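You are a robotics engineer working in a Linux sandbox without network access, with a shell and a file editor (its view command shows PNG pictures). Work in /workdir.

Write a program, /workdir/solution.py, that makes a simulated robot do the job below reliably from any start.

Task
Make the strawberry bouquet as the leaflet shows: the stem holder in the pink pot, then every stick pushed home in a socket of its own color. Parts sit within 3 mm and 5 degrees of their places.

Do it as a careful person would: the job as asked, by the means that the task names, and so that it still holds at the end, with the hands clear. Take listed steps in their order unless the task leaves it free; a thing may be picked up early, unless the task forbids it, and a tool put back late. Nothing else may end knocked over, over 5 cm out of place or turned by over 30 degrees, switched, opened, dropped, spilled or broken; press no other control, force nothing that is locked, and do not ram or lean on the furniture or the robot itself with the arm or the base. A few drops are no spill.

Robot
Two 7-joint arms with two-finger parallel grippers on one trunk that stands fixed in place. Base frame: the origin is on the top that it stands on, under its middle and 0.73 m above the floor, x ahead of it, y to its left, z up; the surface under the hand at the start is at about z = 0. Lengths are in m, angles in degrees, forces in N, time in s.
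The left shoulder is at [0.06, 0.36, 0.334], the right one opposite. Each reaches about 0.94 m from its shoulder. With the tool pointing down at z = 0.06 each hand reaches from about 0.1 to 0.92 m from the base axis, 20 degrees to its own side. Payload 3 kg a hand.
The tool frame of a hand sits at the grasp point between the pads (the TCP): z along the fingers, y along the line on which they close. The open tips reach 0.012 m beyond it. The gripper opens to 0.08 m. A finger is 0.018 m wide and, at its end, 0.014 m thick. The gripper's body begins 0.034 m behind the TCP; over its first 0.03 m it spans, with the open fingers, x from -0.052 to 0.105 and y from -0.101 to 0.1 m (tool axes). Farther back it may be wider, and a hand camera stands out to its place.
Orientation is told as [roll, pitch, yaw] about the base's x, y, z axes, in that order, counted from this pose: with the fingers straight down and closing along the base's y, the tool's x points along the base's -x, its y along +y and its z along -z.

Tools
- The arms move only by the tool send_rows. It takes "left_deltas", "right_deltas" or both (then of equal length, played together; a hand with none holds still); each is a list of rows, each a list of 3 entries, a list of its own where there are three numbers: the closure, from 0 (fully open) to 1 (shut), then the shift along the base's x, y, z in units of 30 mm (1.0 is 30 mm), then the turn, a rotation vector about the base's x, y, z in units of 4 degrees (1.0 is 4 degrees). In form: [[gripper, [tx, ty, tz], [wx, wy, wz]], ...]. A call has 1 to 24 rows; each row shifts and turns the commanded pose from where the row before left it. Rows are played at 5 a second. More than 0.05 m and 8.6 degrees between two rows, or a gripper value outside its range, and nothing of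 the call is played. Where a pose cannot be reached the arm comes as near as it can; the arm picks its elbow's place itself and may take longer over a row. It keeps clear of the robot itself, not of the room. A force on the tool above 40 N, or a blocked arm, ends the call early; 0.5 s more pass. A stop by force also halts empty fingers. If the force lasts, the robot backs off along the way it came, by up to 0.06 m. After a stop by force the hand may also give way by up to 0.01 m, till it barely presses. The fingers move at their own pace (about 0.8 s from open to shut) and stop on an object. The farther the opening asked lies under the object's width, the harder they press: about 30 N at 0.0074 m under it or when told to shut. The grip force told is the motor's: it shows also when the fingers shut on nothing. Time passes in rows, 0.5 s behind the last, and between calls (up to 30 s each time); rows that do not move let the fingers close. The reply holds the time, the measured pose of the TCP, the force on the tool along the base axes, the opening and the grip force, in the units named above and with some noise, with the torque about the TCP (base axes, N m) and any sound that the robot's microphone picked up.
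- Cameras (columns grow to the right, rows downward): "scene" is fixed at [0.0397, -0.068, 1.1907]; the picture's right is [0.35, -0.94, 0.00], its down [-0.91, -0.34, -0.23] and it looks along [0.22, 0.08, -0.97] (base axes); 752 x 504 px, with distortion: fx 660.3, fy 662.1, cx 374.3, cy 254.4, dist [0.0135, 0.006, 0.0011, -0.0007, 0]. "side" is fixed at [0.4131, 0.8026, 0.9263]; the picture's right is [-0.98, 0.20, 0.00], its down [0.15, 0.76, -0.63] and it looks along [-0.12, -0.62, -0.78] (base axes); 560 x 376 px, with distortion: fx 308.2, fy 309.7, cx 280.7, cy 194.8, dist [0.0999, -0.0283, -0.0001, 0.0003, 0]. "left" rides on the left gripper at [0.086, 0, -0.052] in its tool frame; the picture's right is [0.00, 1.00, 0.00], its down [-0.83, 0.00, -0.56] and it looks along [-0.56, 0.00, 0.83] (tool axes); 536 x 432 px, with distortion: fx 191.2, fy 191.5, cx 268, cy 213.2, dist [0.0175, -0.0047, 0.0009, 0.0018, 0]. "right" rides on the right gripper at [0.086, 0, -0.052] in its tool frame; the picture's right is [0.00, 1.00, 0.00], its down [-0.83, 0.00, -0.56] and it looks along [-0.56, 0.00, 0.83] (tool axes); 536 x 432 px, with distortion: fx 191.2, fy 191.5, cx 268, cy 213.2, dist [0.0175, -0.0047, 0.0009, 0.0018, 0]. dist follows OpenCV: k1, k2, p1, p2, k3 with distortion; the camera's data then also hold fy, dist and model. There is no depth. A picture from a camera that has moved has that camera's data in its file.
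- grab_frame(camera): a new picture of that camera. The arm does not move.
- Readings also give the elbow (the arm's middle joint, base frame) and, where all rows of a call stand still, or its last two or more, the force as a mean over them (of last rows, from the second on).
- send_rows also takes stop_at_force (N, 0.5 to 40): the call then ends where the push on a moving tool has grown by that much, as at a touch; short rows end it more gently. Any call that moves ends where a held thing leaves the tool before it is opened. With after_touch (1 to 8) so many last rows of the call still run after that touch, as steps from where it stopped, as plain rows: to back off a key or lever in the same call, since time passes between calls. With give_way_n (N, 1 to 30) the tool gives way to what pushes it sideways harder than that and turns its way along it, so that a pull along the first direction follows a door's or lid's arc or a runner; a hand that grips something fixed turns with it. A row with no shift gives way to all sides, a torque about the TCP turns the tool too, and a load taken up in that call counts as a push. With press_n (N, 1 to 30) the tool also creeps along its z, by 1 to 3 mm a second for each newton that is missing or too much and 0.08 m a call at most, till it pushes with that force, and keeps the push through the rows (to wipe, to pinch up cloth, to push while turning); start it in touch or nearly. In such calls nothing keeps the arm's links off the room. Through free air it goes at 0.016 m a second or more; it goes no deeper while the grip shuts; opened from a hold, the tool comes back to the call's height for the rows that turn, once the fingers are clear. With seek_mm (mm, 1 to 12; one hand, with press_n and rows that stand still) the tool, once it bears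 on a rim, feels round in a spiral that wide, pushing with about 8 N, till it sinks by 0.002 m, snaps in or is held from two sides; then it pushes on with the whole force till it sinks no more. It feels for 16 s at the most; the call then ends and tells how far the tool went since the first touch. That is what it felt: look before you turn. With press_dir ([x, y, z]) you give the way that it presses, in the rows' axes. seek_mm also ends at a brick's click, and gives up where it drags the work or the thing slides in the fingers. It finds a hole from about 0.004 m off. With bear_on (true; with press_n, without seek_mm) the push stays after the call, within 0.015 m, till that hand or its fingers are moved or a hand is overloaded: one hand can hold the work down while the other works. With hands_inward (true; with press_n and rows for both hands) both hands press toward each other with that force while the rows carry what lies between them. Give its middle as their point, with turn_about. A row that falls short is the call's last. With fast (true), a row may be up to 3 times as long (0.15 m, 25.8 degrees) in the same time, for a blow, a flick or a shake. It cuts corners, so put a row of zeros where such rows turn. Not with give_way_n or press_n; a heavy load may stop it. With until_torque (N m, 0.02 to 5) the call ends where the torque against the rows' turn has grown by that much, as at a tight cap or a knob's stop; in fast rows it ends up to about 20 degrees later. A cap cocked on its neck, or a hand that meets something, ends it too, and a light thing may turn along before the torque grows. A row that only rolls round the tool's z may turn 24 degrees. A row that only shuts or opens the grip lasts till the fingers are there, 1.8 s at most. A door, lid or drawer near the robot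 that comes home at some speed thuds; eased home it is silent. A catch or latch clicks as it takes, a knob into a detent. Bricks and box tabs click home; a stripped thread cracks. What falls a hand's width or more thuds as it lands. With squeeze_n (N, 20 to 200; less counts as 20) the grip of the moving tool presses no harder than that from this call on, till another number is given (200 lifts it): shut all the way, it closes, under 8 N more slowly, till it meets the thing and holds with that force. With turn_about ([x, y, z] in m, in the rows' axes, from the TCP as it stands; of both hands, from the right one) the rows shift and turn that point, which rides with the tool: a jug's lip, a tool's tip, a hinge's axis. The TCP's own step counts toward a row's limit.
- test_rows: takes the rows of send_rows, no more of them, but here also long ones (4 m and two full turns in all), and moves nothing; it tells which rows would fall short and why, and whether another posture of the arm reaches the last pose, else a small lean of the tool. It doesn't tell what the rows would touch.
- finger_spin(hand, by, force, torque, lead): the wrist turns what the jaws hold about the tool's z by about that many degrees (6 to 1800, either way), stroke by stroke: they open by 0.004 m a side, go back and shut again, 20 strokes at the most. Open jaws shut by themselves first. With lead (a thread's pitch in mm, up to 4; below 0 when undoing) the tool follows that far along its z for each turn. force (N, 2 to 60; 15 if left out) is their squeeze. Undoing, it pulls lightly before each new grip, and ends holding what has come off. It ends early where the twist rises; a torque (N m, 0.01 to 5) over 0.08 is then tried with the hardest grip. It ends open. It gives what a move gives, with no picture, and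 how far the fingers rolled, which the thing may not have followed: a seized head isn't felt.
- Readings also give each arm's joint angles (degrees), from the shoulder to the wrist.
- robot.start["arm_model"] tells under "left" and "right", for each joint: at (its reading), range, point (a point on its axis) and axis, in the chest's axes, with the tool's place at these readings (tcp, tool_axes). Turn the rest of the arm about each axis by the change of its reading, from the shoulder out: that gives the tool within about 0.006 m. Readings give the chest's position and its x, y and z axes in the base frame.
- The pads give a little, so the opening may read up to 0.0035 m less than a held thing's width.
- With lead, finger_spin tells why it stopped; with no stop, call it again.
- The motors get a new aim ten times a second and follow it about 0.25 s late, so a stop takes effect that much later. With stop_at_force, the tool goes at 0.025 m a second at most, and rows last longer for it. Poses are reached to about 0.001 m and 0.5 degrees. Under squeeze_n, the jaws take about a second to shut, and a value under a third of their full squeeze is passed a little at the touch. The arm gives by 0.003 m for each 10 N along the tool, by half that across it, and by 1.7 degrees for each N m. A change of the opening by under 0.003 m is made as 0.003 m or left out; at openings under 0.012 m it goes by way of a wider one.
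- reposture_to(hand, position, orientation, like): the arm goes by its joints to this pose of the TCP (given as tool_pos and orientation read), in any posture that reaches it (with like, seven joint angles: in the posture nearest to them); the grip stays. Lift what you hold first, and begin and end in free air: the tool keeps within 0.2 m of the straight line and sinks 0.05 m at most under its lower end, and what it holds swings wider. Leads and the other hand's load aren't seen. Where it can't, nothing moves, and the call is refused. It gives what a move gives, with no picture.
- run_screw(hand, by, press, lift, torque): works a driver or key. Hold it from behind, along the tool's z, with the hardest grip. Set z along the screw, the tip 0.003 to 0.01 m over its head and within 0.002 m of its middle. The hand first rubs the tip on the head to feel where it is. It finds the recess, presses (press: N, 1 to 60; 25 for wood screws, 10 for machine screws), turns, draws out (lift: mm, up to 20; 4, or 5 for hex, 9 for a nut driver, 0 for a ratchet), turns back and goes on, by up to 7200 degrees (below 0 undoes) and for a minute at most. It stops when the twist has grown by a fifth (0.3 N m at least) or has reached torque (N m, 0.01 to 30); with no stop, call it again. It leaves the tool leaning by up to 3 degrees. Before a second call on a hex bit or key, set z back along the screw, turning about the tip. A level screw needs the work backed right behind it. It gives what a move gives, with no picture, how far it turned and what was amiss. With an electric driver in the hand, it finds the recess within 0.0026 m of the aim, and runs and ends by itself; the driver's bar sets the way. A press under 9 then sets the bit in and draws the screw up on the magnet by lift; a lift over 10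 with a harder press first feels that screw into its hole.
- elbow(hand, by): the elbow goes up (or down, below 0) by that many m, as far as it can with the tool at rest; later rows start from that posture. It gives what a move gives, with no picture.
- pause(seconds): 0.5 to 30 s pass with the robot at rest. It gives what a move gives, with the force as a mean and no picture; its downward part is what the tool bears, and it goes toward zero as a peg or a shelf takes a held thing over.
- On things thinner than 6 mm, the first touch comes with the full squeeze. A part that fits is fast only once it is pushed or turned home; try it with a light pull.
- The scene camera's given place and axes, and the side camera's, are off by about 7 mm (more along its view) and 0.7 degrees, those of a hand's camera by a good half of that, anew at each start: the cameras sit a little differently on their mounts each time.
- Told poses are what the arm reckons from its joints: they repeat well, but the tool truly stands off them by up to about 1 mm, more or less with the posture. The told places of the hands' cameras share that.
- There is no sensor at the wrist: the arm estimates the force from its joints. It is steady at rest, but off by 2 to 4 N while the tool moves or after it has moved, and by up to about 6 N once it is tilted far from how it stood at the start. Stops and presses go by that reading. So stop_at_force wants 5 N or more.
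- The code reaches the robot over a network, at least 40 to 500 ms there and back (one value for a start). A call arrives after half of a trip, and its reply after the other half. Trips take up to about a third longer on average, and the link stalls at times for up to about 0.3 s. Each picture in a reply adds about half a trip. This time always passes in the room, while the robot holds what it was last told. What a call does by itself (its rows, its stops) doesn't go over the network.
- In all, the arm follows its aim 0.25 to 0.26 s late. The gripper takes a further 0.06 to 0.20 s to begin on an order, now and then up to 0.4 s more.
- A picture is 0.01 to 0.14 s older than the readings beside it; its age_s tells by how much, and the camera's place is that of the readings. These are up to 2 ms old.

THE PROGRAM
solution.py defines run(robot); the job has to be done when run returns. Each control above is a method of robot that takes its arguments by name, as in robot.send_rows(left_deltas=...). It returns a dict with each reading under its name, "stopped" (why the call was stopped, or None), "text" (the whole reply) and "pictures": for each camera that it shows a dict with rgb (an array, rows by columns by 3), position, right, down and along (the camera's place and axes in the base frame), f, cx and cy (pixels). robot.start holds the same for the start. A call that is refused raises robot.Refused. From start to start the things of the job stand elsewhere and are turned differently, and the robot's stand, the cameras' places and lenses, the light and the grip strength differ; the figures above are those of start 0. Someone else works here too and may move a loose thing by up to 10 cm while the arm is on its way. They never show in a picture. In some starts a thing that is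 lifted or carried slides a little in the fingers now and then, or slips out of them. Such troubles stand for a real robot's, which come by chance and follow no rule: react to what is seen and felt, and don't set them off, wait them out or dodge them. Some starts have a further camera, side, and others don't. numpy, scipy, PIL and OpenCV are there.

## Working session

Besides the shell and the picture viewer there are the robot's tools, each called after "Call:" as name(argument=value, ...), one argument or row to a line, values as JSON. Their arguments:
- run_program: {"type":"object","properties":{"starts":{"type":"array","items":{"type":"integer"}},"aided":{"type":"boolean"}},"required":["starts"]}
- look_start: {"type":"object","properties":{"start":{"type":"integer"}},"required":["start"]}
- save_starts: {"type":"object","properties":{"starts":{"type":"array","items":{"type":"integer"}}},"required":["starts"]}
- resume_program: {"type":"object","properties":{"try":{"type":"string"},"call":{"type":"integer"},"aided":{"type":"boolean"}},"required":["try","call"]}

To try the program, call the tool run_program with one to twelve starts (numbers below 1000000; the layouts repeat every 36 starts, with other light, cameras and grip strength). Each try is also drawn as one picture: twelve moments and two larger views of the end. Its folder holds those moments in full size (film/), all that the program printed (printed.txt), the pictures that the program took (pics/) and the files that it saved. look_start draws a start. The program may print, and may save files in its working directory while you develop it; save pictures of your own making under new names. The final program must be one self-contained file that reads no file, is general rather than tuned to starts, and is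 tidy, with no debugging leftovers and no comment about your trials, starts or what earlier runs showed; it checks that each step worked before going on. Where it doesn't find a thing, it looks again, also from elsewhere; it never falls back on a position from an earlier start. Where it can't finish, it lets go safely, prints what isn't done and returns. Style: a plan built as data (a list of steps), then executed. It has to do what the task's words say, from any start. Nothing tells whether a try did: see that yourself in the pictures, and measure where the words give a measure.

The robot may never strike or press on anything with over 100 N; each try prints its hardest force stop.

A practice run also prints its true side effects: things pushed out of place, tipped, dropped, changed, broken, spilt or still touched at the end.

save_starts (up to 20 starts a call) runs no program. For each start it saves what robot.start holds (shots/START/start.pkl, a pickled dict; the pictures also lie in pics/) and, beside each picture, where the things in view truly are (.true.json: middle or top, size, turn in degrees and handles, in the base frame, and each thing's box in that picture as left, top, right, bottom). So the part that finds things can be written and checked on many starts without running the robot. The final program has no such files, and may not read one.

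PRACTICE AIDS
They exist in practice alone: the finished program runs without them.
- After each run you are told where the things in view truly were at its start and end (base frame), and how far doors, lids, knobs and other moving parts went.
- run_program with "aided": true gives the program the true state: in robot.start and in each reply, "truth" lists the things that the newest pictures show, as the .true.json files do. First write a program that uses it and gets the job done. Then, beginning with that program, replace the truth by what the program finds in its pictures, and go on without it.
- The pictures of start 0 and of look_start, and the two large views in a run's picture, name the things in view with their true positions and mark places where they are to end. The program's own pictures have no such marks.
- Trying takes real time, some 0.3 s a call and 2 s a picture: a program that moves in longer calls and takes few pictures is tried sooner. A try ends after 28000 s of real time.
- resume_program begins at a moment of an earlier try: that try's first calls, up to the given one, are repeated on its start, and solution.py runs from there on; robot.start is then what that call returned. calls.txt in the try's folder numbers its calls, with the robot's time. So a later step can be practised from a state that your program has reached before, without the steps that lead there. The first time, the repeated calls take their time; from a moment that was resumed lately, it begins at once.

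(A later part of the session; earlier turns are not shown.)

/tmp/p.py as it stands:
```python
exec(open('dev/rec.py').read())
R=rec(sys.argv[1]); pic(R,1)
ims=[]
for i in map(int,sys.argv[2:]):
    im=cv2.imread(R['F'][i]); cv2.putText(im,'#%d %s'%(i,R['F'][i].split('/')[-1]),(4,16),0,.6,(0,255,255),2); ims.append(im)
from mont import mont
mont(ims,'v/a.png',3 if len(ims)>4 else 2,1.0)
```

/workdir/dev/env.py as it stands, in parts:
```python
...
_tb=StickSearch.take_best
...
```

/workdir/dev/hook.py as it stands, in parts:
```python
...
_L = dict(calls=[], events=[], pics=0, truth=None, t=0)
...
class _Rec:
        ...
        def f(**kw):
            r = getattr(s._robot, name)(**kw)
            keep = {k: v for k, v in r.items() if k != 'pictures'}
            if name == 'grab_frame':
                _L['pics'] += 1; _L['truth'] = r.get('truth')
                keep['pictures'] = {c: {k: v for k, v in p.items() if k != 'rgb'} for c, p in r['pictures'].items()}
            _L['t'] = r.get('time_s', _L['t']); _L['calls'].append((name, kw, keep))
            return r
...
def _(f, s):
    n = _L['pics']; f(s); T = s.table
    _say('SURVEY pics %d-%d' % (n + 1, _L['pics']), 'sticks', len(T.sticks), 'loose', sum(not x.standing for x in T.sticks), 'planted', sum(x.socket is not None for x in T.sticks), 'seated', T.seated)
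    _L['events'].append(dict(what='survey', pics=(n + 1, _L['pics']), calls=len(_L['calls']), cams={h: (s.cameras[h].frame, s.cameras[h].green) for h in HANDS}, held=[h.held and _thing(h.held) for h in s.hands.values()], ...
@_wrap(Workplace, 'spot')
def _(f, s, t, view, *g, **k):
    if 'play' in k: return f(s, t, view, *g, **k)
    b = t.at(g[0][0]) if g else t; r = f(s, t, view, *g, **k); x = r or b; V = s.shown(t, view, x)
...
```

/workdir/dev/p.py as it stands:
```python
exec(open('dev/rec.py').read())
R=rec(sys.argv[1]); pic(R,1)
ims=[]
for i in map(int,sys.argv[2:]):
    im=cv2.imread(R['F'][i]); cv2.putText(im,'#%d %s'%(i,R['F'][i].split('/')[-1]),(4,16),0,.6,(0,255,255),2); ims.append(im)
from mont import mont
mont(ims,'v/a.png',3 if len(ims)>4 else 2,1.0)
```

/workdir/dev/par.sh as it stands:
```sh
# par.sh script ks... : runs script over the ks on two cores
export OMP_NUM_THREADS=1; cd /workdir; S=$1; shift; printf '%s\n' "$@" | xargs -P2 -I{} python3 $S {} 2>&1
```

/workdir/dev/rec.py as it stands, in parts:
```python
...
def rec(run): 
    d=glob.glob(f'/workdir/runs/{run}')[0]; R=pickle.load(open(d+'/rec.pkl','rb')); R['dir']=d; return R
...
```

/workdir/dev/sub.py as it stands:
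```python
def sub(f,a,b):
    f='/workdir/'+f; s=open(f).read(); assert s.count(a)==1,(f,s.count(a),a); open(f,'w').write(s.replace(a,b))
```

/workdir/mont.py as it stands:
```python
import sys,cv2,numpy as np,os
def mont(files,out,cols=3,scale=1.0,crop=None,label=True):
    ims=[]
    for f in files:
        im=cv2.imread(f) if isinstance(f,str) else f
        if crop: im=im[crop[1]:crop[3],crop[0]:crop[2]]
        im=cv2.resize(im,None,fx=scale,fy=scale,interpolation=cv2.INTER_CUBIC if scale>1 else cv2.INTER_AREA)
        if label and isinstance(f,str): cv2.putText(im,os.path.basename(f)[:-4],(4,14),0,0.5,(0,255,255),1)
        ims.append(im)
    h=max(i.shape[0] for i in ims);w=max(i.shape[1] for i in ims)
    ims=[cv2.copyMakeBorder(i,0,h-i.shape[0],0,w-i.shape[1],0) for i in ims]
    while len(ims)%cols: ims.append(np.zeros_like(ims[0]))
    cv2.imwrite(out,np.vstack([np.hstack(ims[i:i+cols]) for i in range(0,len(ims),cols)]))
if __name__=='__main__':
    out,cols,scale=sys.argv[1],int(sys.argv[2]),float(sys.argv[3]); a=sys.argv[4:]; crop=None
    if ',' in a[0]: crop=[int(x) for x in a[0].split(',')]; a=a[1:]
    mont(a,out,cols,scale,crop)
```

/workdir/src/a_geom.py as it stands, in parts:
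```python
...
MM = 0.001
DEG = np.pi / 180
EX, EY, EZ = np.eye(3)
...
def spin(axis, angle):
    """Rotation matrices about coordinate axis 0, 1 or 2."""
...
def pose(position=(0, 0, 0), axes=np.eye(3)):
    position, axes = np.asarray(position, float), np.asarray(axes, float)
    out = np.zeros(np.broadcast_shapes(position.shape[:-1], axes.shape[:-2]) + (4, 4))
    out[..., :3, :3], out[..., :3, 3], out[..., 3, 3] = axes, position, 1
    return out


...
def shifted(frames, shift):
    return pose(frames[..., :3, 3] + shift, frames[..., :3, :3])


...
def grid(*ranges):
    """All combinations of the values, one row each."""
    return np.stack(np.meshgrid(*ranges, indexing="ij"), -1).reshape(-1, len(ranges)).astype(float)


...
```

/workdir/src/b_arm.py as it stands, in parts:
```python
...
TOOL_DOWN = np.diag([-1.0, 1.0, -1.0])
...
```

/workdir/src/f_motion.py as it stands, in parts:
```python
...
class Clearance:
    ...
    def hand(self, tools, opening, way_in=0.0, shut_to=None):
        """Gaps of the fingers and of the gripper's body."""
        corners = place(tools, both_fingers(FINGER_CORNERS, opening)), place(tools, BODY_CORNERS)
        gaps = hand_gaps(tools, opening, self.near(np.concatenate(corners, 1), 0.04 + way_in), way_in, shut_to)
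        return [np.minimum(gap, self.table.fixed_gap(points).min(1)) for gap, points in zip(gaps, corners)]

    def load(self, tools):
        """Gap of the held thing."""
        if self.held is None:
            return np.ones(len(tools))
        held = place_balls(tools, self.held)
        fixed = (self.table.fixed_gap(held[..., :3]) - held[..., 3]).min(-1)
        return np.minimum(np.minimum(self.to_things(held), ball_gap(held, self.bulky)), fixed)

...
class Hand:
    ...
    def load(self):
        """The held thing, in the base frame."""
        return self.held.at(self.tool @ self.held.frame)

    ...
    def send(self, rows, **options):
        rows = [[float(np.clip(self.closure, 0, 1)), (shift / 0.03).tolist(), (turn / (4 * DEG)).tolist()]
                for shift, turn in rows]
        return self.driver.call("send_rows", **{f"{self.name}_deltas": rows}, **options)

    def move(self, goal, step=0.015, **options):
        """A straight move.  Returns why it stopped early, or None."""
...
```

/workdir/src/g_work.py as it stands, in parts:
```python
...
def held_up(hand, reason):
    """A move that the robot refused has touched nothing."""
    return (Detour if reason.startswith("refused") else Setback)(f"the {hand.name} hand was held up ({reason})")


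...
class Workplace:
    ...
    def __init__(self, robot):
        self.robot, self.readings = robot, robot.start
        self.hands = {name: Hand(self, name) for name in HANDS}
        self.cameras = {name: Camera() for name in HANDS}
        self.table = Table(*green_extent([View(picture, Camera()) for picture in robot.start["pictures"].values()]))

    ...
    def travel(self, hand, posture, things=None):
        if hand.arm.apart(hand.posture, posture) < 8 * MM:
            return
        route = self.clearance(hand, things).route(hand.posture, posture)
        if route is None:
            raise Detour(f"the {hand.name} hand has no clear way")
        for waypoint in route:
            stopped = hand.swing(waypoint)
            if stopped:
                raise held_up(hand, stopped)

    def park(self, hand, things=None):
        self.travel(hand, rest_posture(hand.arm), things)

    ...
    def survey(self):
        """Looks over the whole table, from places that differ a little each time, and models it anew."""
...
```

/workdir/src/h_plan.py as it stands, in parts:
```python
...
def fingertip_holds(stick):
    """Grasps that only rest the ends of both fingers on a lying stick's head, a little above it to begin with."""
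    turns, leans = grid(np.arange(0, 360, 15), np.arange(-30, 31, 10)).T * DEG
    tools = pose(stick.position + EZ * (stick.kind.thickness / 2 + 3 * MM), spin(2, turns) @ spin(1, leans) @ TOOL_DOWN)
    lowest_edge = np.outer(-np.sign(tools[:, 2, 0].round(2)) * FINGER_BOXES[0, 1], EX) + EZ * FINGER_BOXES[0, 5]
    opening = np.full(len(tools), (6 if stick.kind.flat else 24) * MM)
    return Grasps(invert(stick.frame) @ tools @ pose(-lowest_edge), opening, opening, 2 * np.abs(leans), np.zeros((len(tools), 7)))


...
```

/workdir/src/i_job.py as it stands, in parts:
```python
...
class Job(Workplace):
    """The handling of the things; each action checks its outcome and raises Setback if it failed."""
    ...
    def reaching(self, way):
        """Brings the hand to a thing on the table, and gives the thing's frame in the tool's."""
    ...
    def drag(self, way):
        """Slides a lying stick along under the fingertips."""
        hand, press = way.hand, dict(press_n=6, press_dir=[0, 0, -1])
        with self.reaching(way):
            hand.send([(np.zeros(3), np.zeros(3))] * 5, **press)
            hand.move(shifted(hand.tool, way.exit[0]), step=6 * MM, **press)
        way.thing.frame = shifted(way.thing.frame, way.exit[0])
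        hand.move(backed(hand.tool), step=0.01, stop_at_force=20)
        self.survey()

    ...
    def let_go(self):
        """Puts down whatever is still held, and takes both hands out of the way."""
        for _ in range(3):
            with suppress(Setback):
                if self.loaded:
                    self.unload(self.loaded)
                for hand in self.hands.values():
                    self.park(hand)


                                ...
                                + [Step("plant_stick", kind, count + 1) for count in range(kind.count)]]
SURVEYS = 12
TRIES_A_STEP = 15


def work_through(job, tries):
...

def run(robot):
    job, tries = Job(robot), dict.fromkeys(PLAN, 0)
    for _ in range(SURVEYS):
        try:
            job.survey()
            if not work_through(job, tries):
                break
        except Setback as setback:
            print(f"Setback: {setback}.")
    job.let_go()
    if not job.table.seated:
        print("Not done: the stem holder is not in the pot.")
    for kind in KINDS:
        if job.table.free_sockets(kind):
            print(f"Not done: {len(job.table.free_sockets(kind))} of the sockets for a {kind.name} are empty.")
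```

```bash
cd /workdir; cat runs/029_start58/log.txt | cut -c1-170; cat > dev/cl.py <<'E'
import pickle,sys,numpy as np
R=pickle.load(open(f'runs/{sys.argv[1]}/rec.pkl','rb'))
for i in range(int(sys.argv[2]),int(sys.argv[3])):
    c,kw,r=R['calls'][i]
    if c=='grab_frame': print(i+1,c,kw['camera']); continue
    h=kw.get('hand') or ('left' if 'left_deltas' in kw else 'right'); d=kw.get(h+'_deltas')
    print(i+1,r['time_s'],c[:6],h,d and (len(d),round(d[0][0],2),(np.sum([x[1] for x in d],0)*30).round(1).tolist()),{k:v for k,v in kw.items() if k[-2:]=='_n' or 'force' in k},r[h+'_tool_pos'],r[h+'_force'],r[h+'_opening'],str(r['stopped'] or '')[:90])
E
python3 dev/cl.py 029_start58 32 42
```

```text
59 SURVEY pics 1-14 sticks 17 loose 9 planted 0 seated False
59 DRAG right red [.529,-.432,.006] by [.04,.005,.0] z [.0,.0,-1.0] cost 4.2 call 38
79     see#15 red  ev 0.82 [.79,.88,.9] d [-0.2,0.6,0.2] 0deg true ?
136 SURVEY pics 16-29 sticks 17 loose 9 planted 0 seated False
RES red [40.0,5.0,0.0] along 23 miss [-32.0,-4.0,0.0] 0deg
136 DRAG left pink [.491,.242,.016] by [.014,.037,.0] z [.0,.0,-1.0] cost 1.9 call 77
154     see#30 pink  ev 0.86 [.85,.89,.71] d [0.6,0.6,0.3] 0deg err [1.1,2.0,0.4] tilt -0
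218 SURVEY pics 31-44 sticks 17 loose 9 planted 0 seated False
RES pink [14.0,37.0,0.0] along 133 miss [1.0,-4.0,0.0] 7deg
218 DRAG left white [.35,-.218,.016] by [.066,.046,.0] z [.09,-.15,-.98] cost 6.3 call 120
234     see#45 white  ev 0.79 [.75,.86,.8] d [2.3,2.2,0.4] 1deg err [1.3,1.2,1.6] tilt 0
307 SURVEY pics 46-59 sticks 17 loose 9 planted 0 seated False
RES white [66.0,46.0,0.0] along 24 miss [0.0,1.0,0.0] 1deg
307 DRAG left red [.281,-.21,.007] by [-.026,.031,.0] z [.0,.0,-1.0] cost 7.0 call 164
326     see#60 red  ev 0.84 [.81,.91,.92] d [1.0,0.4,-0.2] 0deg err [0.5,-0.4,0.8] tilt 0
393 SURVEY pics 61-74 sticks 17 loose 9 planted 0 seated False
RES red [-26.0,31.0,0.0] along 112 miss [5.0,-6.0,0.0] 1deg
393 DRAG left pink [.399,.158,.016] by [.027,.029,.0] z [.0,.0,-1.0] cost 2.2 call 208
407     see#75 pink  ev 0.83 [.81,.88,.64] d [0.1,-0.4,0.2] 1deg err [0.4,0.6,0.6] tilt 1
470 SURVEY pics 76-89 sticks 17 loose 9 planted 0 seated False
RES pink [27.0,29.0,0.0] along 154 miss [-7.0,-4.0,0.0] 2deg
33 50.8 repost right None {} [0.2417, -0.0435, 0.2037] [1.0, 2.5, 0.9] 0.0799 
34 grab_frame right
35 54.2 repost right None {} [0.3806, 0.0087, 0.2635] [-1.4, -0.8, 1.1] 0.0799 
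36 55.4 repost right None {} [0.3806, 0.0085, 0.2033] [-1.0, -1.6, 1.7] 0.0799 
37 grab_frame right
38 59.0 repost right None {} [0.5802, -0.345, 0.5341] [0.1, 0.2, 0.1] 0.0799 
39 76.6 send_r right (1, 0.93, [0.0, 0.0, 0.0]) {'squeeze_n': 200} [0.5803, -0.3446, 0.534] [-0.1, 0.1, 0.1] 0.007 
40 79.3 repost right None {} [0.5294, -0.4319, 0.0978] [1.0, 0.7, -0.2] 0.007 
41 grab_frame right
42 83.7 send_r right (15, 0.93, [-0.2, 0.2, -70.2]) {'stop_at_force': 7} [0.5291, -0.4322, 0.0264] [0.2, -0.1, 1.5] 0.007 
```

```bash
cd /workdir; python3 dev/cl.py 029_start58 42 46;python3 dev/cl.py 029_start58 81 85; python3 dev/cl.py 029_start58 123 129; python3 dev/cl.py 029_start58 168 173; python3 dev/cl.py 029_start58 212 216; python3 - <<'E'
import pickle
R=pickle.load(open('runs/029_start58/rec.pkl','rb'))
for i,(c,kw,r) in enumerate(R['calls']):
    if r.get('stopped'): print(i+1,c,r['stopped'])
    for x in r.get('truth',[]):
        if x['name']=='pink pot' and x['centre']!=globals().get('l'): l=x['centre']; print(i+1,l)
E
```

```text
43 85.5 send_r right (5, 0.93, [0.0, 0.0, 0.0]) {'press_n': 6} [0.5298, -0.4322, 0.0241] [-1.1, -0.1, 5.0] 0.007 
44 87.1 send_r right (7, 0.93, [39.7, 5.0, 0.0]) {'press_n': 6} [0.5429, -0.4301, 0.0243] [0.0, -0.9, 2.5] 0.007 stopped in row 4 (right hand): the force on the tool passed its limit at 40 N (the reading
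45 90.8 send_r right (8, 0.93, [-0.1, -0.1, 70.0]) {'stop_at_force': 20} [0.5426, -0.4308, 0.0933] [0.4, -0.4, 0.3] 0.007 
46 93.5 repost right None {} [0.5803, -0.3449, 0.5347] [0.7, -0.4, -0.4] 0.007 
82 160.3 send_r left (5, 0.7, [0.0, 0.0, 0.0]) {'press_n': 6} [0.4919, 0.2422, 0.0421] [-0.4, 0.0, 4.3] 0.024 
83 162.5 send_r left (7, 0.7, [14.2, 37.4, 0.0]) {'press_n': 6} [0.506, 0.2785, 0.0419] [0.4, -0.1, 5.0] 0.024 
84 166.2 send_r left (8, 0.7, [-0.2, 0.2, 70.0]) {'stop_at_force': 20} [0.5053, 0.2792, 0.1086] [0.6, 1.0, -0.5] 0.024 
85 169.2 repost left None {} [0.5726, 0.4645, 0.5259] [-0.2, 0.5, -0.5] 0.024 
124 238.4 send_r left (14, 0.7, [8.9, -8.6, -68.5]) {'stop_at_force': 7} [0.3553, -0.2215, 0.0496] [0.0, 0.0, 0.7] 0.024 
125 240.2 send_r left (5, 0.7, [0.0, 0.0, 0.0]) {'press_n': 6} [0.3557, -0.222, 0.0407] [-0.4, -0.5, 5.0] 0.024 
126 243.8 send_r left (14, 0.7, [65.8, 45.5, 0.0]) {'press_n': 6} [0.4195, -0.1769, 0.0407] [-4.2, -0.5, 5.5] 0.0242 
127 248.2 send_r left (8, 0.7, [-6.2, 10.9, 68.9]) {'stop_at_force': 20} [0.4147, -0.1645, 0.1061] [0.3, -0.4, -0.2] 0.024 
128 249.5 repost left None {} [0.4149, -0.1638, 0.1654] [0.6, -0.5, -0.3] 0.024 
129 252.3 repost left None {} [0.634, 0.1288, 0.3574] [0.4, 0.1, 0.4] 0.024 
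169 grab_frame left
170 330.8 send_r left (14, 0.93, [0.1, 0.7, -69.9]) {'stop_at_force': 7} [0.2821, -0.2103, 0.0281] [0.5, 0.8, 0.8] 0.0058 
171 332.7 send_r left (5, 0.93, [0.0, 0.0, 0.0]) {'press_n': 6} [0.2824, -0.2108, 0.0238] [-0.1, 0.1, 5.8] 0.0058 
172 334.9 send_r left (7, 0.93, [-25.8, 30.6, 0.0]) {'press_n': 6} [0.2567, -0.1807, 0.0242] [1.8, -0.4, 6.2] 0.0058 
173 338.5 send_r left (8, 0.93, [-0.3, 0.2, 70.0]) {'stop_at_force': 20} [0.2559, -0.1792, 0.0913] [1.9, -0.9, 0.4] 0.0058 
213 412.1 send_r left (14, 0.7, [-0.0, -0.4, -69.3]) {'stop_at_force': 7} [0.399, 0.158, 0.0491] [0.8, 0.3, 1.2] 0.0238 
214 413.9 send_r left (5, 0.7, [0.0, 0.0, 0.0]) {'press_n': 6} [0.3993, 0.1582, 0.0438] [0.9, 0.8, 4.0] 0.0238 
215 416.2 send_r left (7, 0.7, [27.1, 29.4, 0.0]) {'press_n': 6} [0.426, 0.1869, 0.0424] [-0.2, 0.2, 5.1] 0.0238 
216 419.8 send_r left (8, 0.7, [0.0, 0.0, 70.0]) {'stop_at_force': 20} [0.4259, 0.1874, 0.1116] [0.8, -0.5, 0.5] 0.0238 
1 [0.316, -0.097, 0.038]
44 send_rows stopped in row 4 (right hand): the force on the tool passed its limit at 40 N (the readings are from after the stop); the commanded pose is now the measured one
126 [0.318, -0.099, 0.038]
127 [0.319, -0.099, 0.038]
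```

```bash
cd /workdir; python3 - <<'E'
import pickle
R=pickle.load(open('runs/029_start58/rec.pkl','rb'))
print(R['calls'][42][2]['text'][:330]); print(R['calls'][43][2]['text'][:900]); print(R['calls'][125][2]['text'][:400])
E
python3 dev/p.py 029_start58 15 23 45 60; python3 mont.py v/b.png 2 1 v/a.png runs/029_start58/film/02*
```

```text
time_s: 85.5
left_tool_pos: [0.573, 0.4646, 0.5257]
left_orientation: [-5.1, 3.7, -0.5]
left_force: [0.3, 0.2, -0.6]
left_mean force: [0.19, 0.21, -0.58]
left_moment: [-0.06, 0.05, -0.04]
left_opening: 0.0799
left_grip_force: 0.0
left_joint angles: [42.7, -3.9, -53.5, 91.8, 1.1, 95.2, -11.0]
left_elbow: [0.125, 0.3901, 0.6528]
r
time_s: 87.1
left_tool_pos: [0.573, 0.4647, 0.5257]
left_orientation: [-5.1, 3.7, -0.5]
left_force: [0.2, 0.3, -0.8]
left_moment: [-0.07, 0.04, -0.03]
left_opening: 0.0799
left_grip_force: 0.2
left_joint angles: [42.7, -3.9, -53.5, 91.8, 1.1, 95.2, -11.0]
left_elbow: [0.125, 0.3901, 0.6528]
right_tool_pos: [0.5429, -0.4301, 0.0243]
right_orientation: [0.0, -0.1, 30.3]
right_force: [0.0, -0.9, 2.5]
right_moment: [0.06, -0.03, 0.06]
right_opening: 0.007
right_grip_force: 0.1
right_joint angles: [-4.3, 27.0, -3.1, 137.3, 5.4, 15.7, -42.5]
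right_elbow: [0.2761, -0.3811, 0.5779]
right joints allow a turn about the tool's z of: [200.0, -210.0]
chest position: [0.0, 0.0001, 0.3342]
chest axes: [[1.0, 0.0, 0.0], [0.0, 1.0, 0.0], [0.0, 0.0, 1.0]]
head pan, tilt: [-3.4, 61.7]
stops so far: 1, the hardest at 40 N
stopped in row 4 (right hand): the force on the tool passed its limit at 40 N (the rea
time_s: 243.8
left_tool_pos: [0.4195, -0.1769, 0.0407]
left_orientation: [-0.2, -10.3, -59.3]
left_force: [-4.2, -0.5, 5.5]
left_moment: [-0.06, 0.03, 0.51]
left_opening: 0.0242
left_grip_force: 1.0
left_joint angles: [42.9, 40.6, 12.2, 110.9, -19.0, 19.8, 9.5]
left_elbow: [0.244, 0.166, 0.521]
right_tool_pos: [0.5798, -0.3443, 0.534]
right_orientation: [3.5, 3.8, -1.6]
right_force: [-0.1, 0.5, 0.
```

View /workdir/v/a.png

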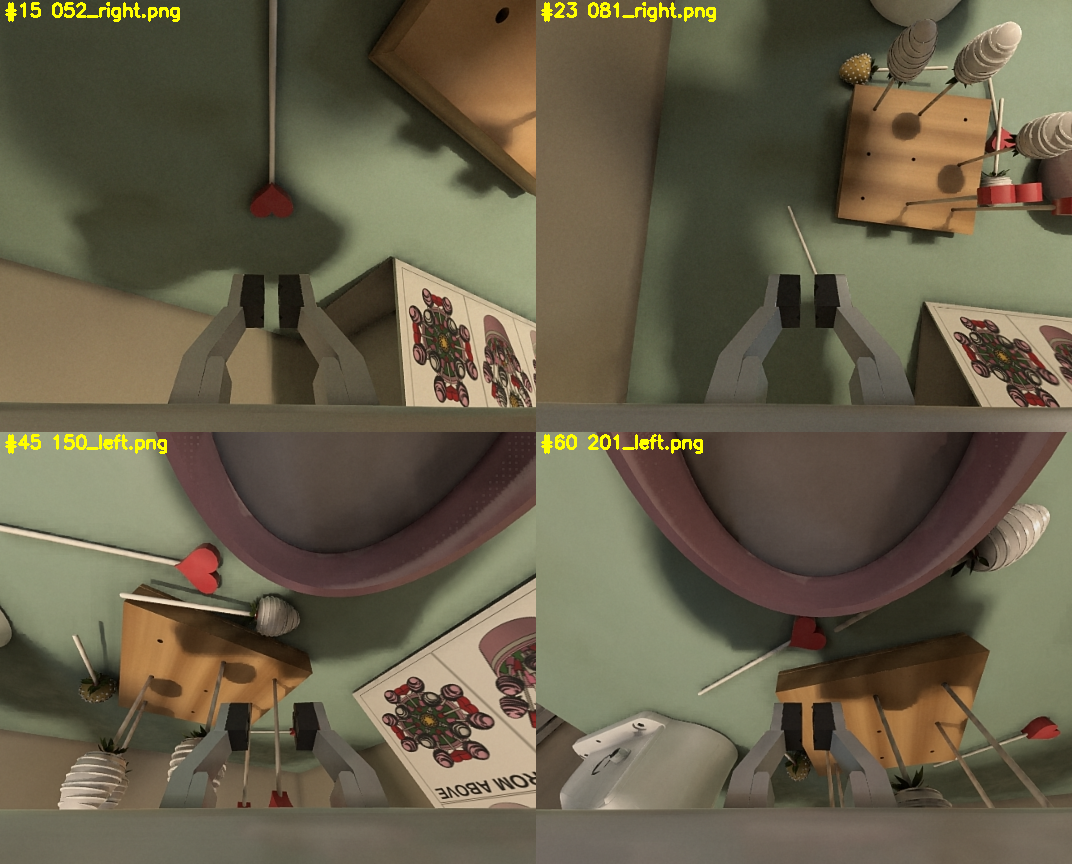

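```bash
cd /workdir; cat > /tmp/e.py <<'E'
exec(open('dev/sub.py').read())
H='src/h_plan.py'; J='src/i_job.py'; G='src/g_work.py'
sub(H,'''lying stick's head, a little above it to begin with."""
    turns, leans = grid(np.arange(0, 360, 15), np.arange(-30, 31, 10)).T * DEG
    tools = pose(stick.position + EZ * (stick.kind.thickness / 2 + 3 * MM), spin(2, turns) @ spin(1, leans) @ TOOL_DOWN)
''','''lying stick's head."""
    height, opening = np.array((7, 6) if stick.kind.flat else (16, 24)) * MM
    turns, leans = grid(np.arange(0, 360, 15), np.arange(-30, 31, 10)).T * DEG
    tools = pose(stick.position + EZ * height, spin(2, turns) @ spin(1, leans) @ TOOL_DOWN)
''')
sub(H,'''np.full(len(tools), (6 if stick.kind.flat else 24) * MM)''','''np.full(len(tools), opening)''')
sub(J,'''        hand, press = way.hand, dict(press_n=6, press_dir=[0, 0, -1])
        with self.reaching(way):
            hand.send([(np.zeros(3), np.zeros(3))] * 5, **press)
            hand.move(shifted(hand.tool, way.exit[0]), step=6 * MM, **press)
        way.thing.frame = shifted(way.thing.frame, way.exit[0])
''','''        hand, press = way.hand, dict(press_n=5, press_dir=[0, 0, -1])
        with self.reaching(way):
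            hand.send([(np.zeros(3), np.zeros(3))] * 5, **press)
            if hand.move(shifted(hand.tool, way.exit[0]), step=4 * MM, stop_at_force=15, **press):
                self.shunned.append(way.tool)
''')
sub(J,'''    for _ in range(SURVEYS):
        try:
            job.survey()
            if not work_through(job, tries):
                break
        except Setback as setback:
            print(f"Setback: {setback}.")
''','''    for _ in range(SURVEYS):
        try:
            job.survey()
            if not work_through(job, tries):
                break
        except Exception as setback:  # whatever it was, a new survey starts from what is there
            print(f"Setback: {setback}.")
        if job.knocks >= KNOCKS:
            break
''')
sub(J,'''TRIES_A_STEP = 15
''','''TRIES_A_STEP = 15
KNOCKS = 4  # after so many the table is not as it was understood, and the work is given up
''')
sub(J,'''SURVEYS = 12''','''SURVEYS = 25''')
sub(J,'''            with suppress(Setback):
                if self.loaded:''','''            with suppress(Exception):
                if self.loaded:''')
sub(G,'''            if stopped:
                raise held_up(hand, stopped)

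    def park''','''            if stopped:
                self.knocks += "force" in stopped
                raise held_up(hand, stopped)

    def park''')
sub(G,'''        self.robot, self.readings = robot, robot.start
''','''        self.robot, self.readings, self.knocks = robot, robot.start, 0
''')
sub('dev/hook.py','''def run(robot):''','''_wt = work_through
def work_through(*a):
    try: return _wt(*a)
    except Setback: raise
    except Exception: print('BUG', _tb.format_exc()); raise
def run(robot):''')
sub('dev/hook.py','''    n = _L['pics']; f(s); T = s.table
''','''    n = _L['pics']
    try: f(s)
    except Setback: raise
    except Exception: print('BUG', _tb.format_exc()); raise
    T = s.table
''')
E
python3 /tmp/e.py; bash build.sh dev/hook.py; bash dev/par.sh dev/fake.py 22 4 | tail -12
```

```text
2581 solution.py
Still running in the background as job /tmp/bash_jobs.1000/fed629f6b73d (pid 8644).
```

```bash
cd /workdir; cat /tmp/bash_jobs.1000/fed629f6b73d/stdout; ps aux | grep fake | head; cat dev/fake.py | cut -c1-240
```

```text
2581 solution.py
agent     8652  0.0  0.1   5260  4188 ?        S    08:26   0:00 bash dev/par.sh dev/fake.py 22 4
agent     8655  0.0  0.0   3660  2368 ?        S    08:26   0:00 xargs -P2 -I{} python3 dev/fake.py {}
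agent     8784  0.0  0.0   4320  2668 ?        S    08:36   0:00 grep fake
# runs solution.py on a purely kinematic robot with the vision's verdicts stubbed: catches slips in the code
import sys,os,time,pickle; sys.path.insert(0,'/workdir')
from lib0 import load
exec(compile(open('/workdir/solution.py').read(),'solution.py','exec'))
_e=open('/workdir/dev/env.py').read(); exec(_e[_e.index('def load_table'):_e.index('def top_map')])
K=int(sys.argv[1]); os.makedirs(f'/tmp/fake{K}',exist_ok=True); os.chdir(f'/tmp/fake{K}')
class Fake:
    class Refused(Exception): pass
    def __init__(s,k): s.start=load(k); s.r=dict(s.start); s.arms={h:Arm(h,s.start) for h in HANDS}; s.want=0
    def q(s,h): return np.array(s.r[h+'_joint angles'])*DEG*s.arms[h].sense
    def put(s,h,q):
        s.r=dict(s.r); T=s.arms[h].tool(q); s.r[h+'_tool_pos']=T[:3,3]; s.r[h+'_orientation']=Rotation.from_matrix(T[:3,:3]@TOOL_DOWN).as_euler('xyz',degrees=True); s.r[h+'_joint angles']=q/DEG*s.arms[h].sense; s.r['time_s']+=1; s.r['pictur
    def reposture_to(s,hand,position,orientation,like): s.put(hand,np.array(like)*DEG*s.arms[hand].sense); return s.r
    def send_rows(s,**kw):
        for h in HANDS:
            R=kw.get(h+'_deltas')
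            if R:
                assert len(R)<=24 and all(norm(np.array(r[1]))*.03<=.05 and norm(np.array(r[2]))*4<=8.6 for r in R)
                T=s.arms[h].tool(s.q(h)); G=pose(T[:3,3]+.03*np.sum([r[1] for r in R],0),Rotation.from_rotvec(4*DEG*np.sum([r[2] for r in R],0)).as_matrix()@T[:3,:3])
                t=s.arms[h].follow(s.q(h),G)
                if t is None: print('NOFOLLOW'); i,q=s.arms[h].solve(G,slack=0); t=[q[np.argmin(norm(q-s.q(h)))]]
                s.put(h,t[-1]); s.r[h+'_opening']=.08*(1-R[-1][0]) if R[-1][0]<1 else s.want if s.r[h+'_opening']>s.want+.002 else s.r[h+'_opening']
        return s.r
    def grab_frame(s,camera):
        p=dict(s.start['pictures'][camera]); T=s.arms[camera].tool(s.q(camera))@CAMERA_MOUNT; p.update(position=T[:3,3],right=T[:3,0],down=T[:3,1],along=T[:3,2]); return dict(pictures={camera:p})
F=Fake(K); _T=[]
def read_table(views,held,earlier):
    if not _T: _T.append(load_table(K))
    return _T[0]
_fit,_evi,_st=fit,evidence,shows_tip
def fit(things,views,*a,**k): _fit([t.at(t.frame) for t in things],views[-1:],(2,))
def evidence(t,v): _evi(t,v); return .6
_col=coloured
def coloured(t,v): _col(t,v); return .8
def shows_tip(v,t): _st(v,t); return True
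_co=Job.shut
def co(s,w,*a): F.want=float(w.grasp.width)-.001; return _co(s,w,*a)
Job.shut=co
_ez=Job.ease
def ez(s,h,goal,*a,**k):
    r=_ez(s,h,goal,*a,**k)
    if h.held and h.held.kind and s.table.seated and min(norm(h.load.tip-(s.table.home(i)[:3,3]-s.table.home(i)[:3,2]*SOCKETS[i][0].length)) for i in range(17))<.012: return OVERSHOOT-.001
    return r
Job.ease=ez
run(F)
```

```bash
cd /workdir; kill -- -$(cat /tmp/bash_jobs.1000/fed629f6b73d/pid); python3 - <<'E'
exec(open('dev/sub.py').read())
sub('dev/fake.py','run(F)','''_dr=Job.drag
def dr(s,w): _dr(s,w); w.thing.frame=shifted(w.thing.frame,w.exit[0])
Job.drag=dr
run(F)''')
E
timeout 400 bash dev/par.sh dev/fake.py 22 29 | tail -12
```

```text
NOFOLLOW
t 525 cpu 85 calls 684 pics 159

t 642 cpu 137 calls 838 pics 196
bash: kill: (-8644) - No such process
```

Call:
run_program(
  starts=[63,66,67,94],
  aided=true,
)

```text
start 63: the program ran to its end; ended at 1278 s after 604 calls; force stops 0; side effects: none; picture: runs/030_start63/film.png
truly, at the start (base frame, m): pink pot middle [0.331, 0.06, 0.038], turned -90.0 degrees; stem holder middle [0.441, 0.224, 0.028], turned -83.0 degrees; gold strawberry skewer middle [0.215, -0.122, 0.022], turned -153.0 degrees; white strawberry skewer middle [0.336, -0.058, 0.022], turned -34.0 degrees; white strawberry skewer middle [0.218, 0.012, 0.023], turned -117.0 degrees; white strawberry skewer middle [0.141, -0.178, 0.022], turned -124.0 degrees; white strawberry skewer middle [0.33, -0.129, 0.077], turned 124.0 degrees; pink strawberry skewer middle [0.317, 0.489, 0.015], turned -58.0 degrees; pink strawberry skewer middle [0.272, 0.371, 0.063], turned -98.0 degrees; pink strawberry skewer middle [0.27, 0.311, 0.063], turned 148.0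 degrees; pink strawberry skewer middle [0.27, 0.249, 0.063], turned -6.0 degrees; pink strawberry skewer middle [0.624, 0.562, 0.02], turned 114.0 degrees; pink strawberry skewer middle [0.33, 0.369, 0.063], turned -129.0 degrees; pink strawberry skewer middle [0.217, 0.19, 0.023], turned 23.0 degrees; pink strawberry skewer middle [0.423, 0.588, 0.02], turned -174.0 degrees; chocolate heart pick middle [0.331, -0.251, 0.084], turned 92.0 degrees
truly, at the end (base frame, m): pink pot middle [0.331, 0.06, 0.038], turned -90.0 degrees; stem holder middle [0.331, 0.06, 0.078], turned -135.0 degrees; gold strawberry skewer middle [0.333, 0.062, 0.15], turned 110.0 degrees; white strawberry skewer middle [0.331, 0.018, 0.124], turned -93.0 degrees; white strawberry skewer middle [0.373, 0.059, 0.124], turned 27.0 degrees; white strawberry skewer middle [0.331, 0.101, 0.124], turned 75.0 degrees; white strawberry skewer middle [0.29, 0.06, 0.124], turned -168.0 degrees; pink strawberry skewer middle [0.304, -0.005, 0.106], turned 81.0 degrees; pink strawberry skewer middle [0.358, 0.124, 0.106], turned -28.0 degrees; pink strawberry skewer middle [0.266, 0.086, 0.106], turned 2.0 degrees; pink strawberry skewer middle [0.396, 0.033, 0.106], turned 102.0 degrees; pink strawberry skewer middle [0.358, -0.005, 0.106], turned 171.0 degrees; pink strawberry skewer middle [0.304, 0.124, 0.106], turned -24.0 degrees; pink strawberry skewer middle [0.266, 0.033, 0.106], turned -86.0 degrees; pink strawberry skewer middle [0.396, 0.087, 0.106], turned -92.0 degrees; chocolate heart pick middle [0.373, 0.018, 0.129], turned 46.0 degrees
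Another way is needed: the stick has slid in the fingers.
Another way is needed: the stick has slid in the fingers.
Another way is needed: the stick has slid in the fingers.
Another way is needed: the right hand was held up (refused: it found no way there; nothing moved).
Another way is needed: the stick has slid in the fingers.
t 1277 cpu 72 calls 603 pics 138

start 66: the program ran to its end; ended at 1204 s after 627 calls; force stops 0; side effects: none; picture: runs/030_start66/film.png
truly, at the start (base frame, m): pink pot middle [0.335, -0.062, 0.038], turned -178.0 degrees; stem holder middle [0.449, 0.133, 0.028], turned -90.0 degrees; gold strawberry skewer middle [0.191, -0.229, 0.015], turned 163.0 degrees; white strawberry skewer middle [0.272, -0.231, 0.077], turned 175.0 degrees; white strawberry skewer middle [0.259, -0.299, 0.053], turned -34.0 degrees; white strawberry skewer middle [0.24, -0.169, 0.022], turned -165.0 degrees; white strawberry skewer middle [0.477, -0.173, 0.014], turned -19.0 degrees; pink strawberry skewer middle [0.213, 0.57, 0.023], turned 94.0 degrees; pink strawberry skewer middle [0.27, 0.272, 0.063], turned -101.0 degrees; pink strawberry skewer middle [0.231, 0.272, 0.05], turned -118.0 degrees; pink strawberry skewer middle [0.223, 0.096, 0.023], turned 51.0 degrees; pink strawberry skewer middle [0.33, 0.331, 0.063], turned 131.0 degrees; pink strawberry skewer middle [0.33, 0.269, 0.063], turned -129.0 degrees; pink strawberry skewer middle [0.331, 0.209, 0.063], turned -84.0 degrees; pink strawberry skewer middle [0.333, 0.074, 0.023], turned -103.0 degrees; chocolate heart pick middle [0.331, -0.348, 0.084], turned 92.0 degrees
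truly, at the end (base frame, m): pink pot middle [0.335, -0.062, 0.038], turned -178.0 degrees; stem holder middle [0.335, -0.062, 0.078], turned 135.0 degrees; gold strawberry skewer middle [0.333, -0.06, 0.15], turned 67.0 degrees; white strawberry skewer middle [0.293, -0.062, 0.124], turned 57.0 degrees; white strawberry skewer middle [0.335, -0.021, 0.124], turned -39.0 degrees; white strawberry skewer middle [0.376, -0.063, 0.124], turned -150.0 degrees; white strawberry skewer middle [0.335, -0.104, 0.124], turned 149.0 degrees; pink strawberry skewer middle [0.307, -0.127, 0.106], turned -17.0 degrees; pink strawberry skewer middle [0.308, 0.002, 0.106], turned -6.0 degrees; pink strawberry skewer middle [0.399, -0.089, 0.106], turned 162.0 degrees; pink strawberry skewer middle [0.361, -0.127, 0.106], turned 4.0 degrees; pink strawberry skewer middle [0.4, -0.036, 0.106], turned 133.0 degrees; pink strawberry skewer middle [0.27, -0.036, 0.106], turned 74.0 degrees; pink strawberry skewer middle [0.27, -0.089, 0.106], turned 167.0 degrees; pink strawberry skewer middle [0.361, 0.002, 0.106], turned -35.0 degrees; chocolate heart pick middle [0.377, -0.021, 0.129], turned 136.0 degrees
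Another way is needed: the stick has slid in the fingers.
Another way is needed: the stick has slid in the fingers.
Another way is needed: the stick has slid in the fingers.
Another way is needed: the stick has slid in the fingers.
Setback: the stem holder is not in sight.
t 1203 cpu 84 calls 627 pics 155

start 67: the program ran to its end; ended at 1094 s after 567 calls; force stops 0; side effects: none; picture: runs/030_start67/film.png
truly, at the start (base frame, m): pink pot middle [0.331, 0.06, 0.038], turned -90.0 degrees; stem holder middle [0.439, 0.201, 0.028], turned -91.0 degrees; gold strawberry skewer middle [0.364, -0.058, 0.02], turned -91.0 degrees; white strawberry skewer middle [0.27, -0.13, 0.077], turned 175.0 degrees; white strawberry skewer middle [0.204, -0.158, 0.022], turned 38.0 degrees; white strawberry skewer middle [0.272, -0.251, 0.077], turned -60.0 degrees; white strawberry skewer middle [0.245, -0.058, 0.024], turned -142.0 degrees; pink strawberry skewer middle [0.27, 0.43, 0.063], turned -114.0 degrees; pink strawberry skewer middle [0.272, 0.371, 0.063], turned -98.0 degrees; pink strawberry skewer middle [0.272, 0.309, 0.063], turned 148.0 degrees; pink strawberry skewer middle [0.271, 0.249, 0.063], turned -6.0 degrees; pink strawberry skewer middle [0.484, 0.611, 0.023], turned -25.0 degrees; pink strawberry skewer middle [0.33, 0.369, 0.063], turned -129.0 degrees; pink strawberry skewer middle [0.23, 0.164, 0.023], turned -80.0 degrees; pink strawberry skewer middle [0.33, 0.25, 0.063], turned -115.0 degrees; chocolate heart pick middle [0.331, -0.248, 0.084], turned 92.0 degrees
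truly, at the end (base frame, m): pink pot middle [0.331, 0.06, 0.038], turned -90.0 degrees; stem holder middle [0.332, 0.06, 0.078], turned -150.0 degrees; gold strawberry skewer middle [0.334, 0.058, 0.15], turned -163.0 degrees; white strawberry skewer middle [0.321, 0.019, 0.124], turned 141.0 degrees; white strawberry skewer middle [0.292, 0.07, 0.124], turned 159.0 degrees; white strawberry skewer middle [0.372, 0.049, 0.124], turned 126.0 degrees; white strawberry skewer middle [0.342, 0.1, 0.124], turned -152.0 degrees; pink strawberry skewer middle [0.374, 0.116, 0.106], turned -122.0 degrees; pink strawberry skewer middle [0.388, 0.018, 0.106], turned -146.0 degrees; pink strawberry skewer middle [0.401, 0.069, 0.106], turned -123.0 degrees; pink strawberry skewer middle [0.262, 0.05, 0.106], turned -87.0 degrees; pink strawberry skewer middle [0.341, -0.01, 0.106], turned 4.0 degrees; pink strawberry skewer middle [0.276, 0.102, 0.106], turned 18.0 degrees; pink strawberry skewer middle [0.289, 0.004, 0.106], turned -55.0 degrees; pink strawberry skewer middle [0.322, 0.129, 0.106], turned -40.0 degrees; chocolate heart pick middle [0.361, 0.009, 0.129], turned 31.0 degrees
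Another way is needed: the stick has slid in the fingers.
Another way is needed: the stick has slid in the fingers.
t 1094 cpu 67 calls 567 pics 131

start 94: the program ran to its end; ended at 1813 s after 1010 calls; force stops 0; side effects: none; picture: runs/030_start94/film.png
truly, at the start (base frame, m): pink pot middle [0.316, -0.097, 0.038], turned -90.0 degrees; stem holder middle [0.449, 0.06, 0.028], turned -90.0 degrees; gold strawberry skewer middle [0.21, -0.382, 0.02], turned 5.0 degrees; white strawberry skewer middle [0.31, -0.226, 0.022], turned 128.0 degrees; white strawberry skewer middle [0.27, -0.341, 0.077], turned 18.0 degrees; white strawberry skewer middle [0.272, -0.401, 0.077], turned -60.0 degrees; white strawberry skewer middle [0.33, -0.279, 0.077], turned 124.0 degrees; pink strawberry skewer middle [0.27, 0.28, 0.063], turned -114.0 degrees; pink strawberry skewer middle [0.272, 0.221, 0.063], turned -98.0 degrees; pink strawberry skewer middle [0.516, 0.252, 0.023], turned -63.0 degrees; pink strawberry skewer middle [0.339, 0.007, 0.022], turned 5.0 degrees; pink strawberry skewer middle [0.37, 0.324, 0.023], turned 43.0 degrees; pink strawberry skewer middle [0.408, 0.183, 0.023], turned -18.0 degrees; pink strawberry skewer middle [0.33, 0.161, 0.063], turned -84.0 degrees; pink strawberry skewer middle [0.317, 0.016, 0.012], turned -87.0 degrees; chocolate heart pick middle [0.221, -0.229, 0.006], turned 108.0 degrees
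truly, at the end (base frame, m): pink pot middle [0.316, -0.097, 0.038], turned -90.0 degrees; stem holder middle [0.315, -0.097, 0.078], turned -135.0 degrees; gold strawberry skewer middle [0.318, -0.096, 0.15], turned -56.0 degrees; white strawberry skewer middle [0.315, -0.056, 0.124], turned -124.0 degrees; white strawberry skewer middle [0.357, -0.097, 0.124], turned -54.0 degrees; white strawberry skewer middle [0.315, -0.139, 0.124], turned 38.0 degrees; white strawberry skewer middle [0.274, -0.097, 0.124], turned -78.0 degrees; pink strawberry skewer middle [0.342, -0.162, 0.106], turned 169.0 degrees; pink strawberry skewer middle [0.38, -0.124, 0.106], turned 11.0 degrees; pink strawberry skewer middle [0.38, -0.071, 0.106], turned 118.0 degrees; pink strawberry skewer middle [0.342, -0.033, 0.106], turned 76.0 degrees; pink strawberry skewer middle [0.251, -0.124, 0.106], turned -128.0 degrees; pink strawberry skewer middle [0.288, -0.162, 0.106], turned -7.0 degrees; pink strawberry skewer middle [0.251, -0.071, 0.106], turned 68.0 degrees; pink strawberry skewer middle [0.288, -0.033, 0.106], turned 17.0 degrees; chocolate heart pick middle [0.273, -0.056, 0.129], turned 41.0 degrees
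Setback: a thing is not where it was seen.
Setback: the left hand did not get hold.
Another way is needed: the stick has slid in the fingers.
Another way is needed: the stick has slid in the fingers.
Another way is needed: the stick has slid in the fingers.
Another way is needed: the stick has slid in the fingers.
Another way is needed: the stick has slid in the fingers.
Setback: a thing has moved.
Another way is needed: the stick has slid in the fingers.
Another way is needed: the stick has slid in the fingers.
t 1813 cpu 253 calls 1010 pics 256
```

```bash
cd /workdir; for r in 63 66 67 94; do echo == $r; grep -h "roll" runs/030_start$r/log.txt | cut -c1-120; done; grep -n -B3 "^Setback\|^DRAG\|BUG" runs/030_start94/log.txt runs/030_start66/log.txt -h| cut -c1-150
```

```text
== 63
496     stands#52 True ev 0.79 [.79,.78,.88] lean 2.6 roll 0.6 true ?
540     stands#57 True ev 0.66 [.79,.39,.9] lean 2.9 roll 0.6 err [-1.7,-0.7,-1.7] tilt -0
613     stands#64 True ev 0.80 [.89,.64,.8] lean 2.1 roll -1.3 true ?
694     stands#74 True ev 0.67 [.82,.37,.85] lean 2.3 roll -0.9 true ?
== 66
466     stands#58 True ev 0.70 [.77,.57,.86] lean 2.7 roll 2.7 true ?
500     stands#63 True ev 0.73 [.84,.5,.92] lean 2.5 roll 0.8 true ?
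536     stands#68 True ev 0.79 [.88,.62,.84] lean 2.5 roll 0.2 err [0.7,-1.1,-1.7] tilt 1
607     stands#75 True ev 0.65 [.73,.5,.87] lean 1.7 roll -5.3 true ?
== 67
432     stands#52 True ev 0.83 [.84,.81,.92] lean 2.0 roll 0.7 true ?
475     stands#57 True ev 0.85 [.88,.77,.84] lean 2.5 roll -0.7 true ?
508     stands#62 True ev 0.69 [.79,.47,.91] lean 2.9 roll 0.8 err [-1.3,-0.4,-1.8] tilt -0
618     stands#70 True ev 0.71 [.85,.44,.93] lean 2.4 roll -0.8 true ?
== 94
968     stands#130 True ev 0.76 [.73,.81,.81] lean 2.5 roll 0.4 true ?
1001     stands#135 True ev 0.72 [.76,.63,.88] lean 2.7 roll -0.0 true ?
1064     stands#142 True ev 0.73 [.85,.47,.91] lean 2.3 roll 0.2 true ?
1206     stands#169 True ev 0.63 [.69,.5,.85] lean 2.0 roll -3.0 err [1.0,0.1,-1.7] tilt -0
9-86     see#17 holder  ev 0.49 [] d [-0.3,-0.8,1.7] 0deg err [0.9,0.3,0.7]
10-86   PICK right white [.274,-.402,.119] set [0,40,210,0,4,0,8] cost 1.0 exit 1 call 49
11-122     see#18 white NOT SEEN ev 0.27 [.36,.19,.64] d [0.0,0.0,0.0] 0deg err [0.8,-0.4,0.0] tilt -0
12:Setback: a thing is not where it was seen.
--
172-1071     see#143 red  ev 0.67 [.56,.88,.85] d [-0.7,0.0,1.3] 1deg err [-1.0,-0.7,1.2] tilt -1
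173-1073     see#144 red  ev 0.69 [.61,.85,.7] d [0.1,-0.2,1.6] 1deg err [-0.9,-0.8,3.4] tilt -0
174-1076     shut 0.0 of 4.0 grips 0.0 0.1
175:Setback: the left hand did not get hold.
--
328-1612     stands#216 True ev 0.55 [.58,.49,.83] lean 3.3  err [-0.9,-0.1,-2.1] tilt -0
329-1612   PICK right pink [.291,.012,.019] set [0,-71,-11,49,7,-3,8] cost 15.8 exit 2 call 864
330-1628     see#217 pink  ev 0.49 [.62,.23,.81] d [-7.7,1.3,-3.2] 5deg err [0.7,-0.9,-10.0] tilt -21
331:Setback: a thing has moved.
--
308-1076     off [-0.3,-0.2,5.6] ang 0.3
309-1080     touch short 9.1
310-1083     stands#127 True ev 0.69 [.71,.65,.82] lean 4.4  err [-0.6,-0.1,-3.0] tilt 1
311:Setback: the stem holder is not in sight.
```

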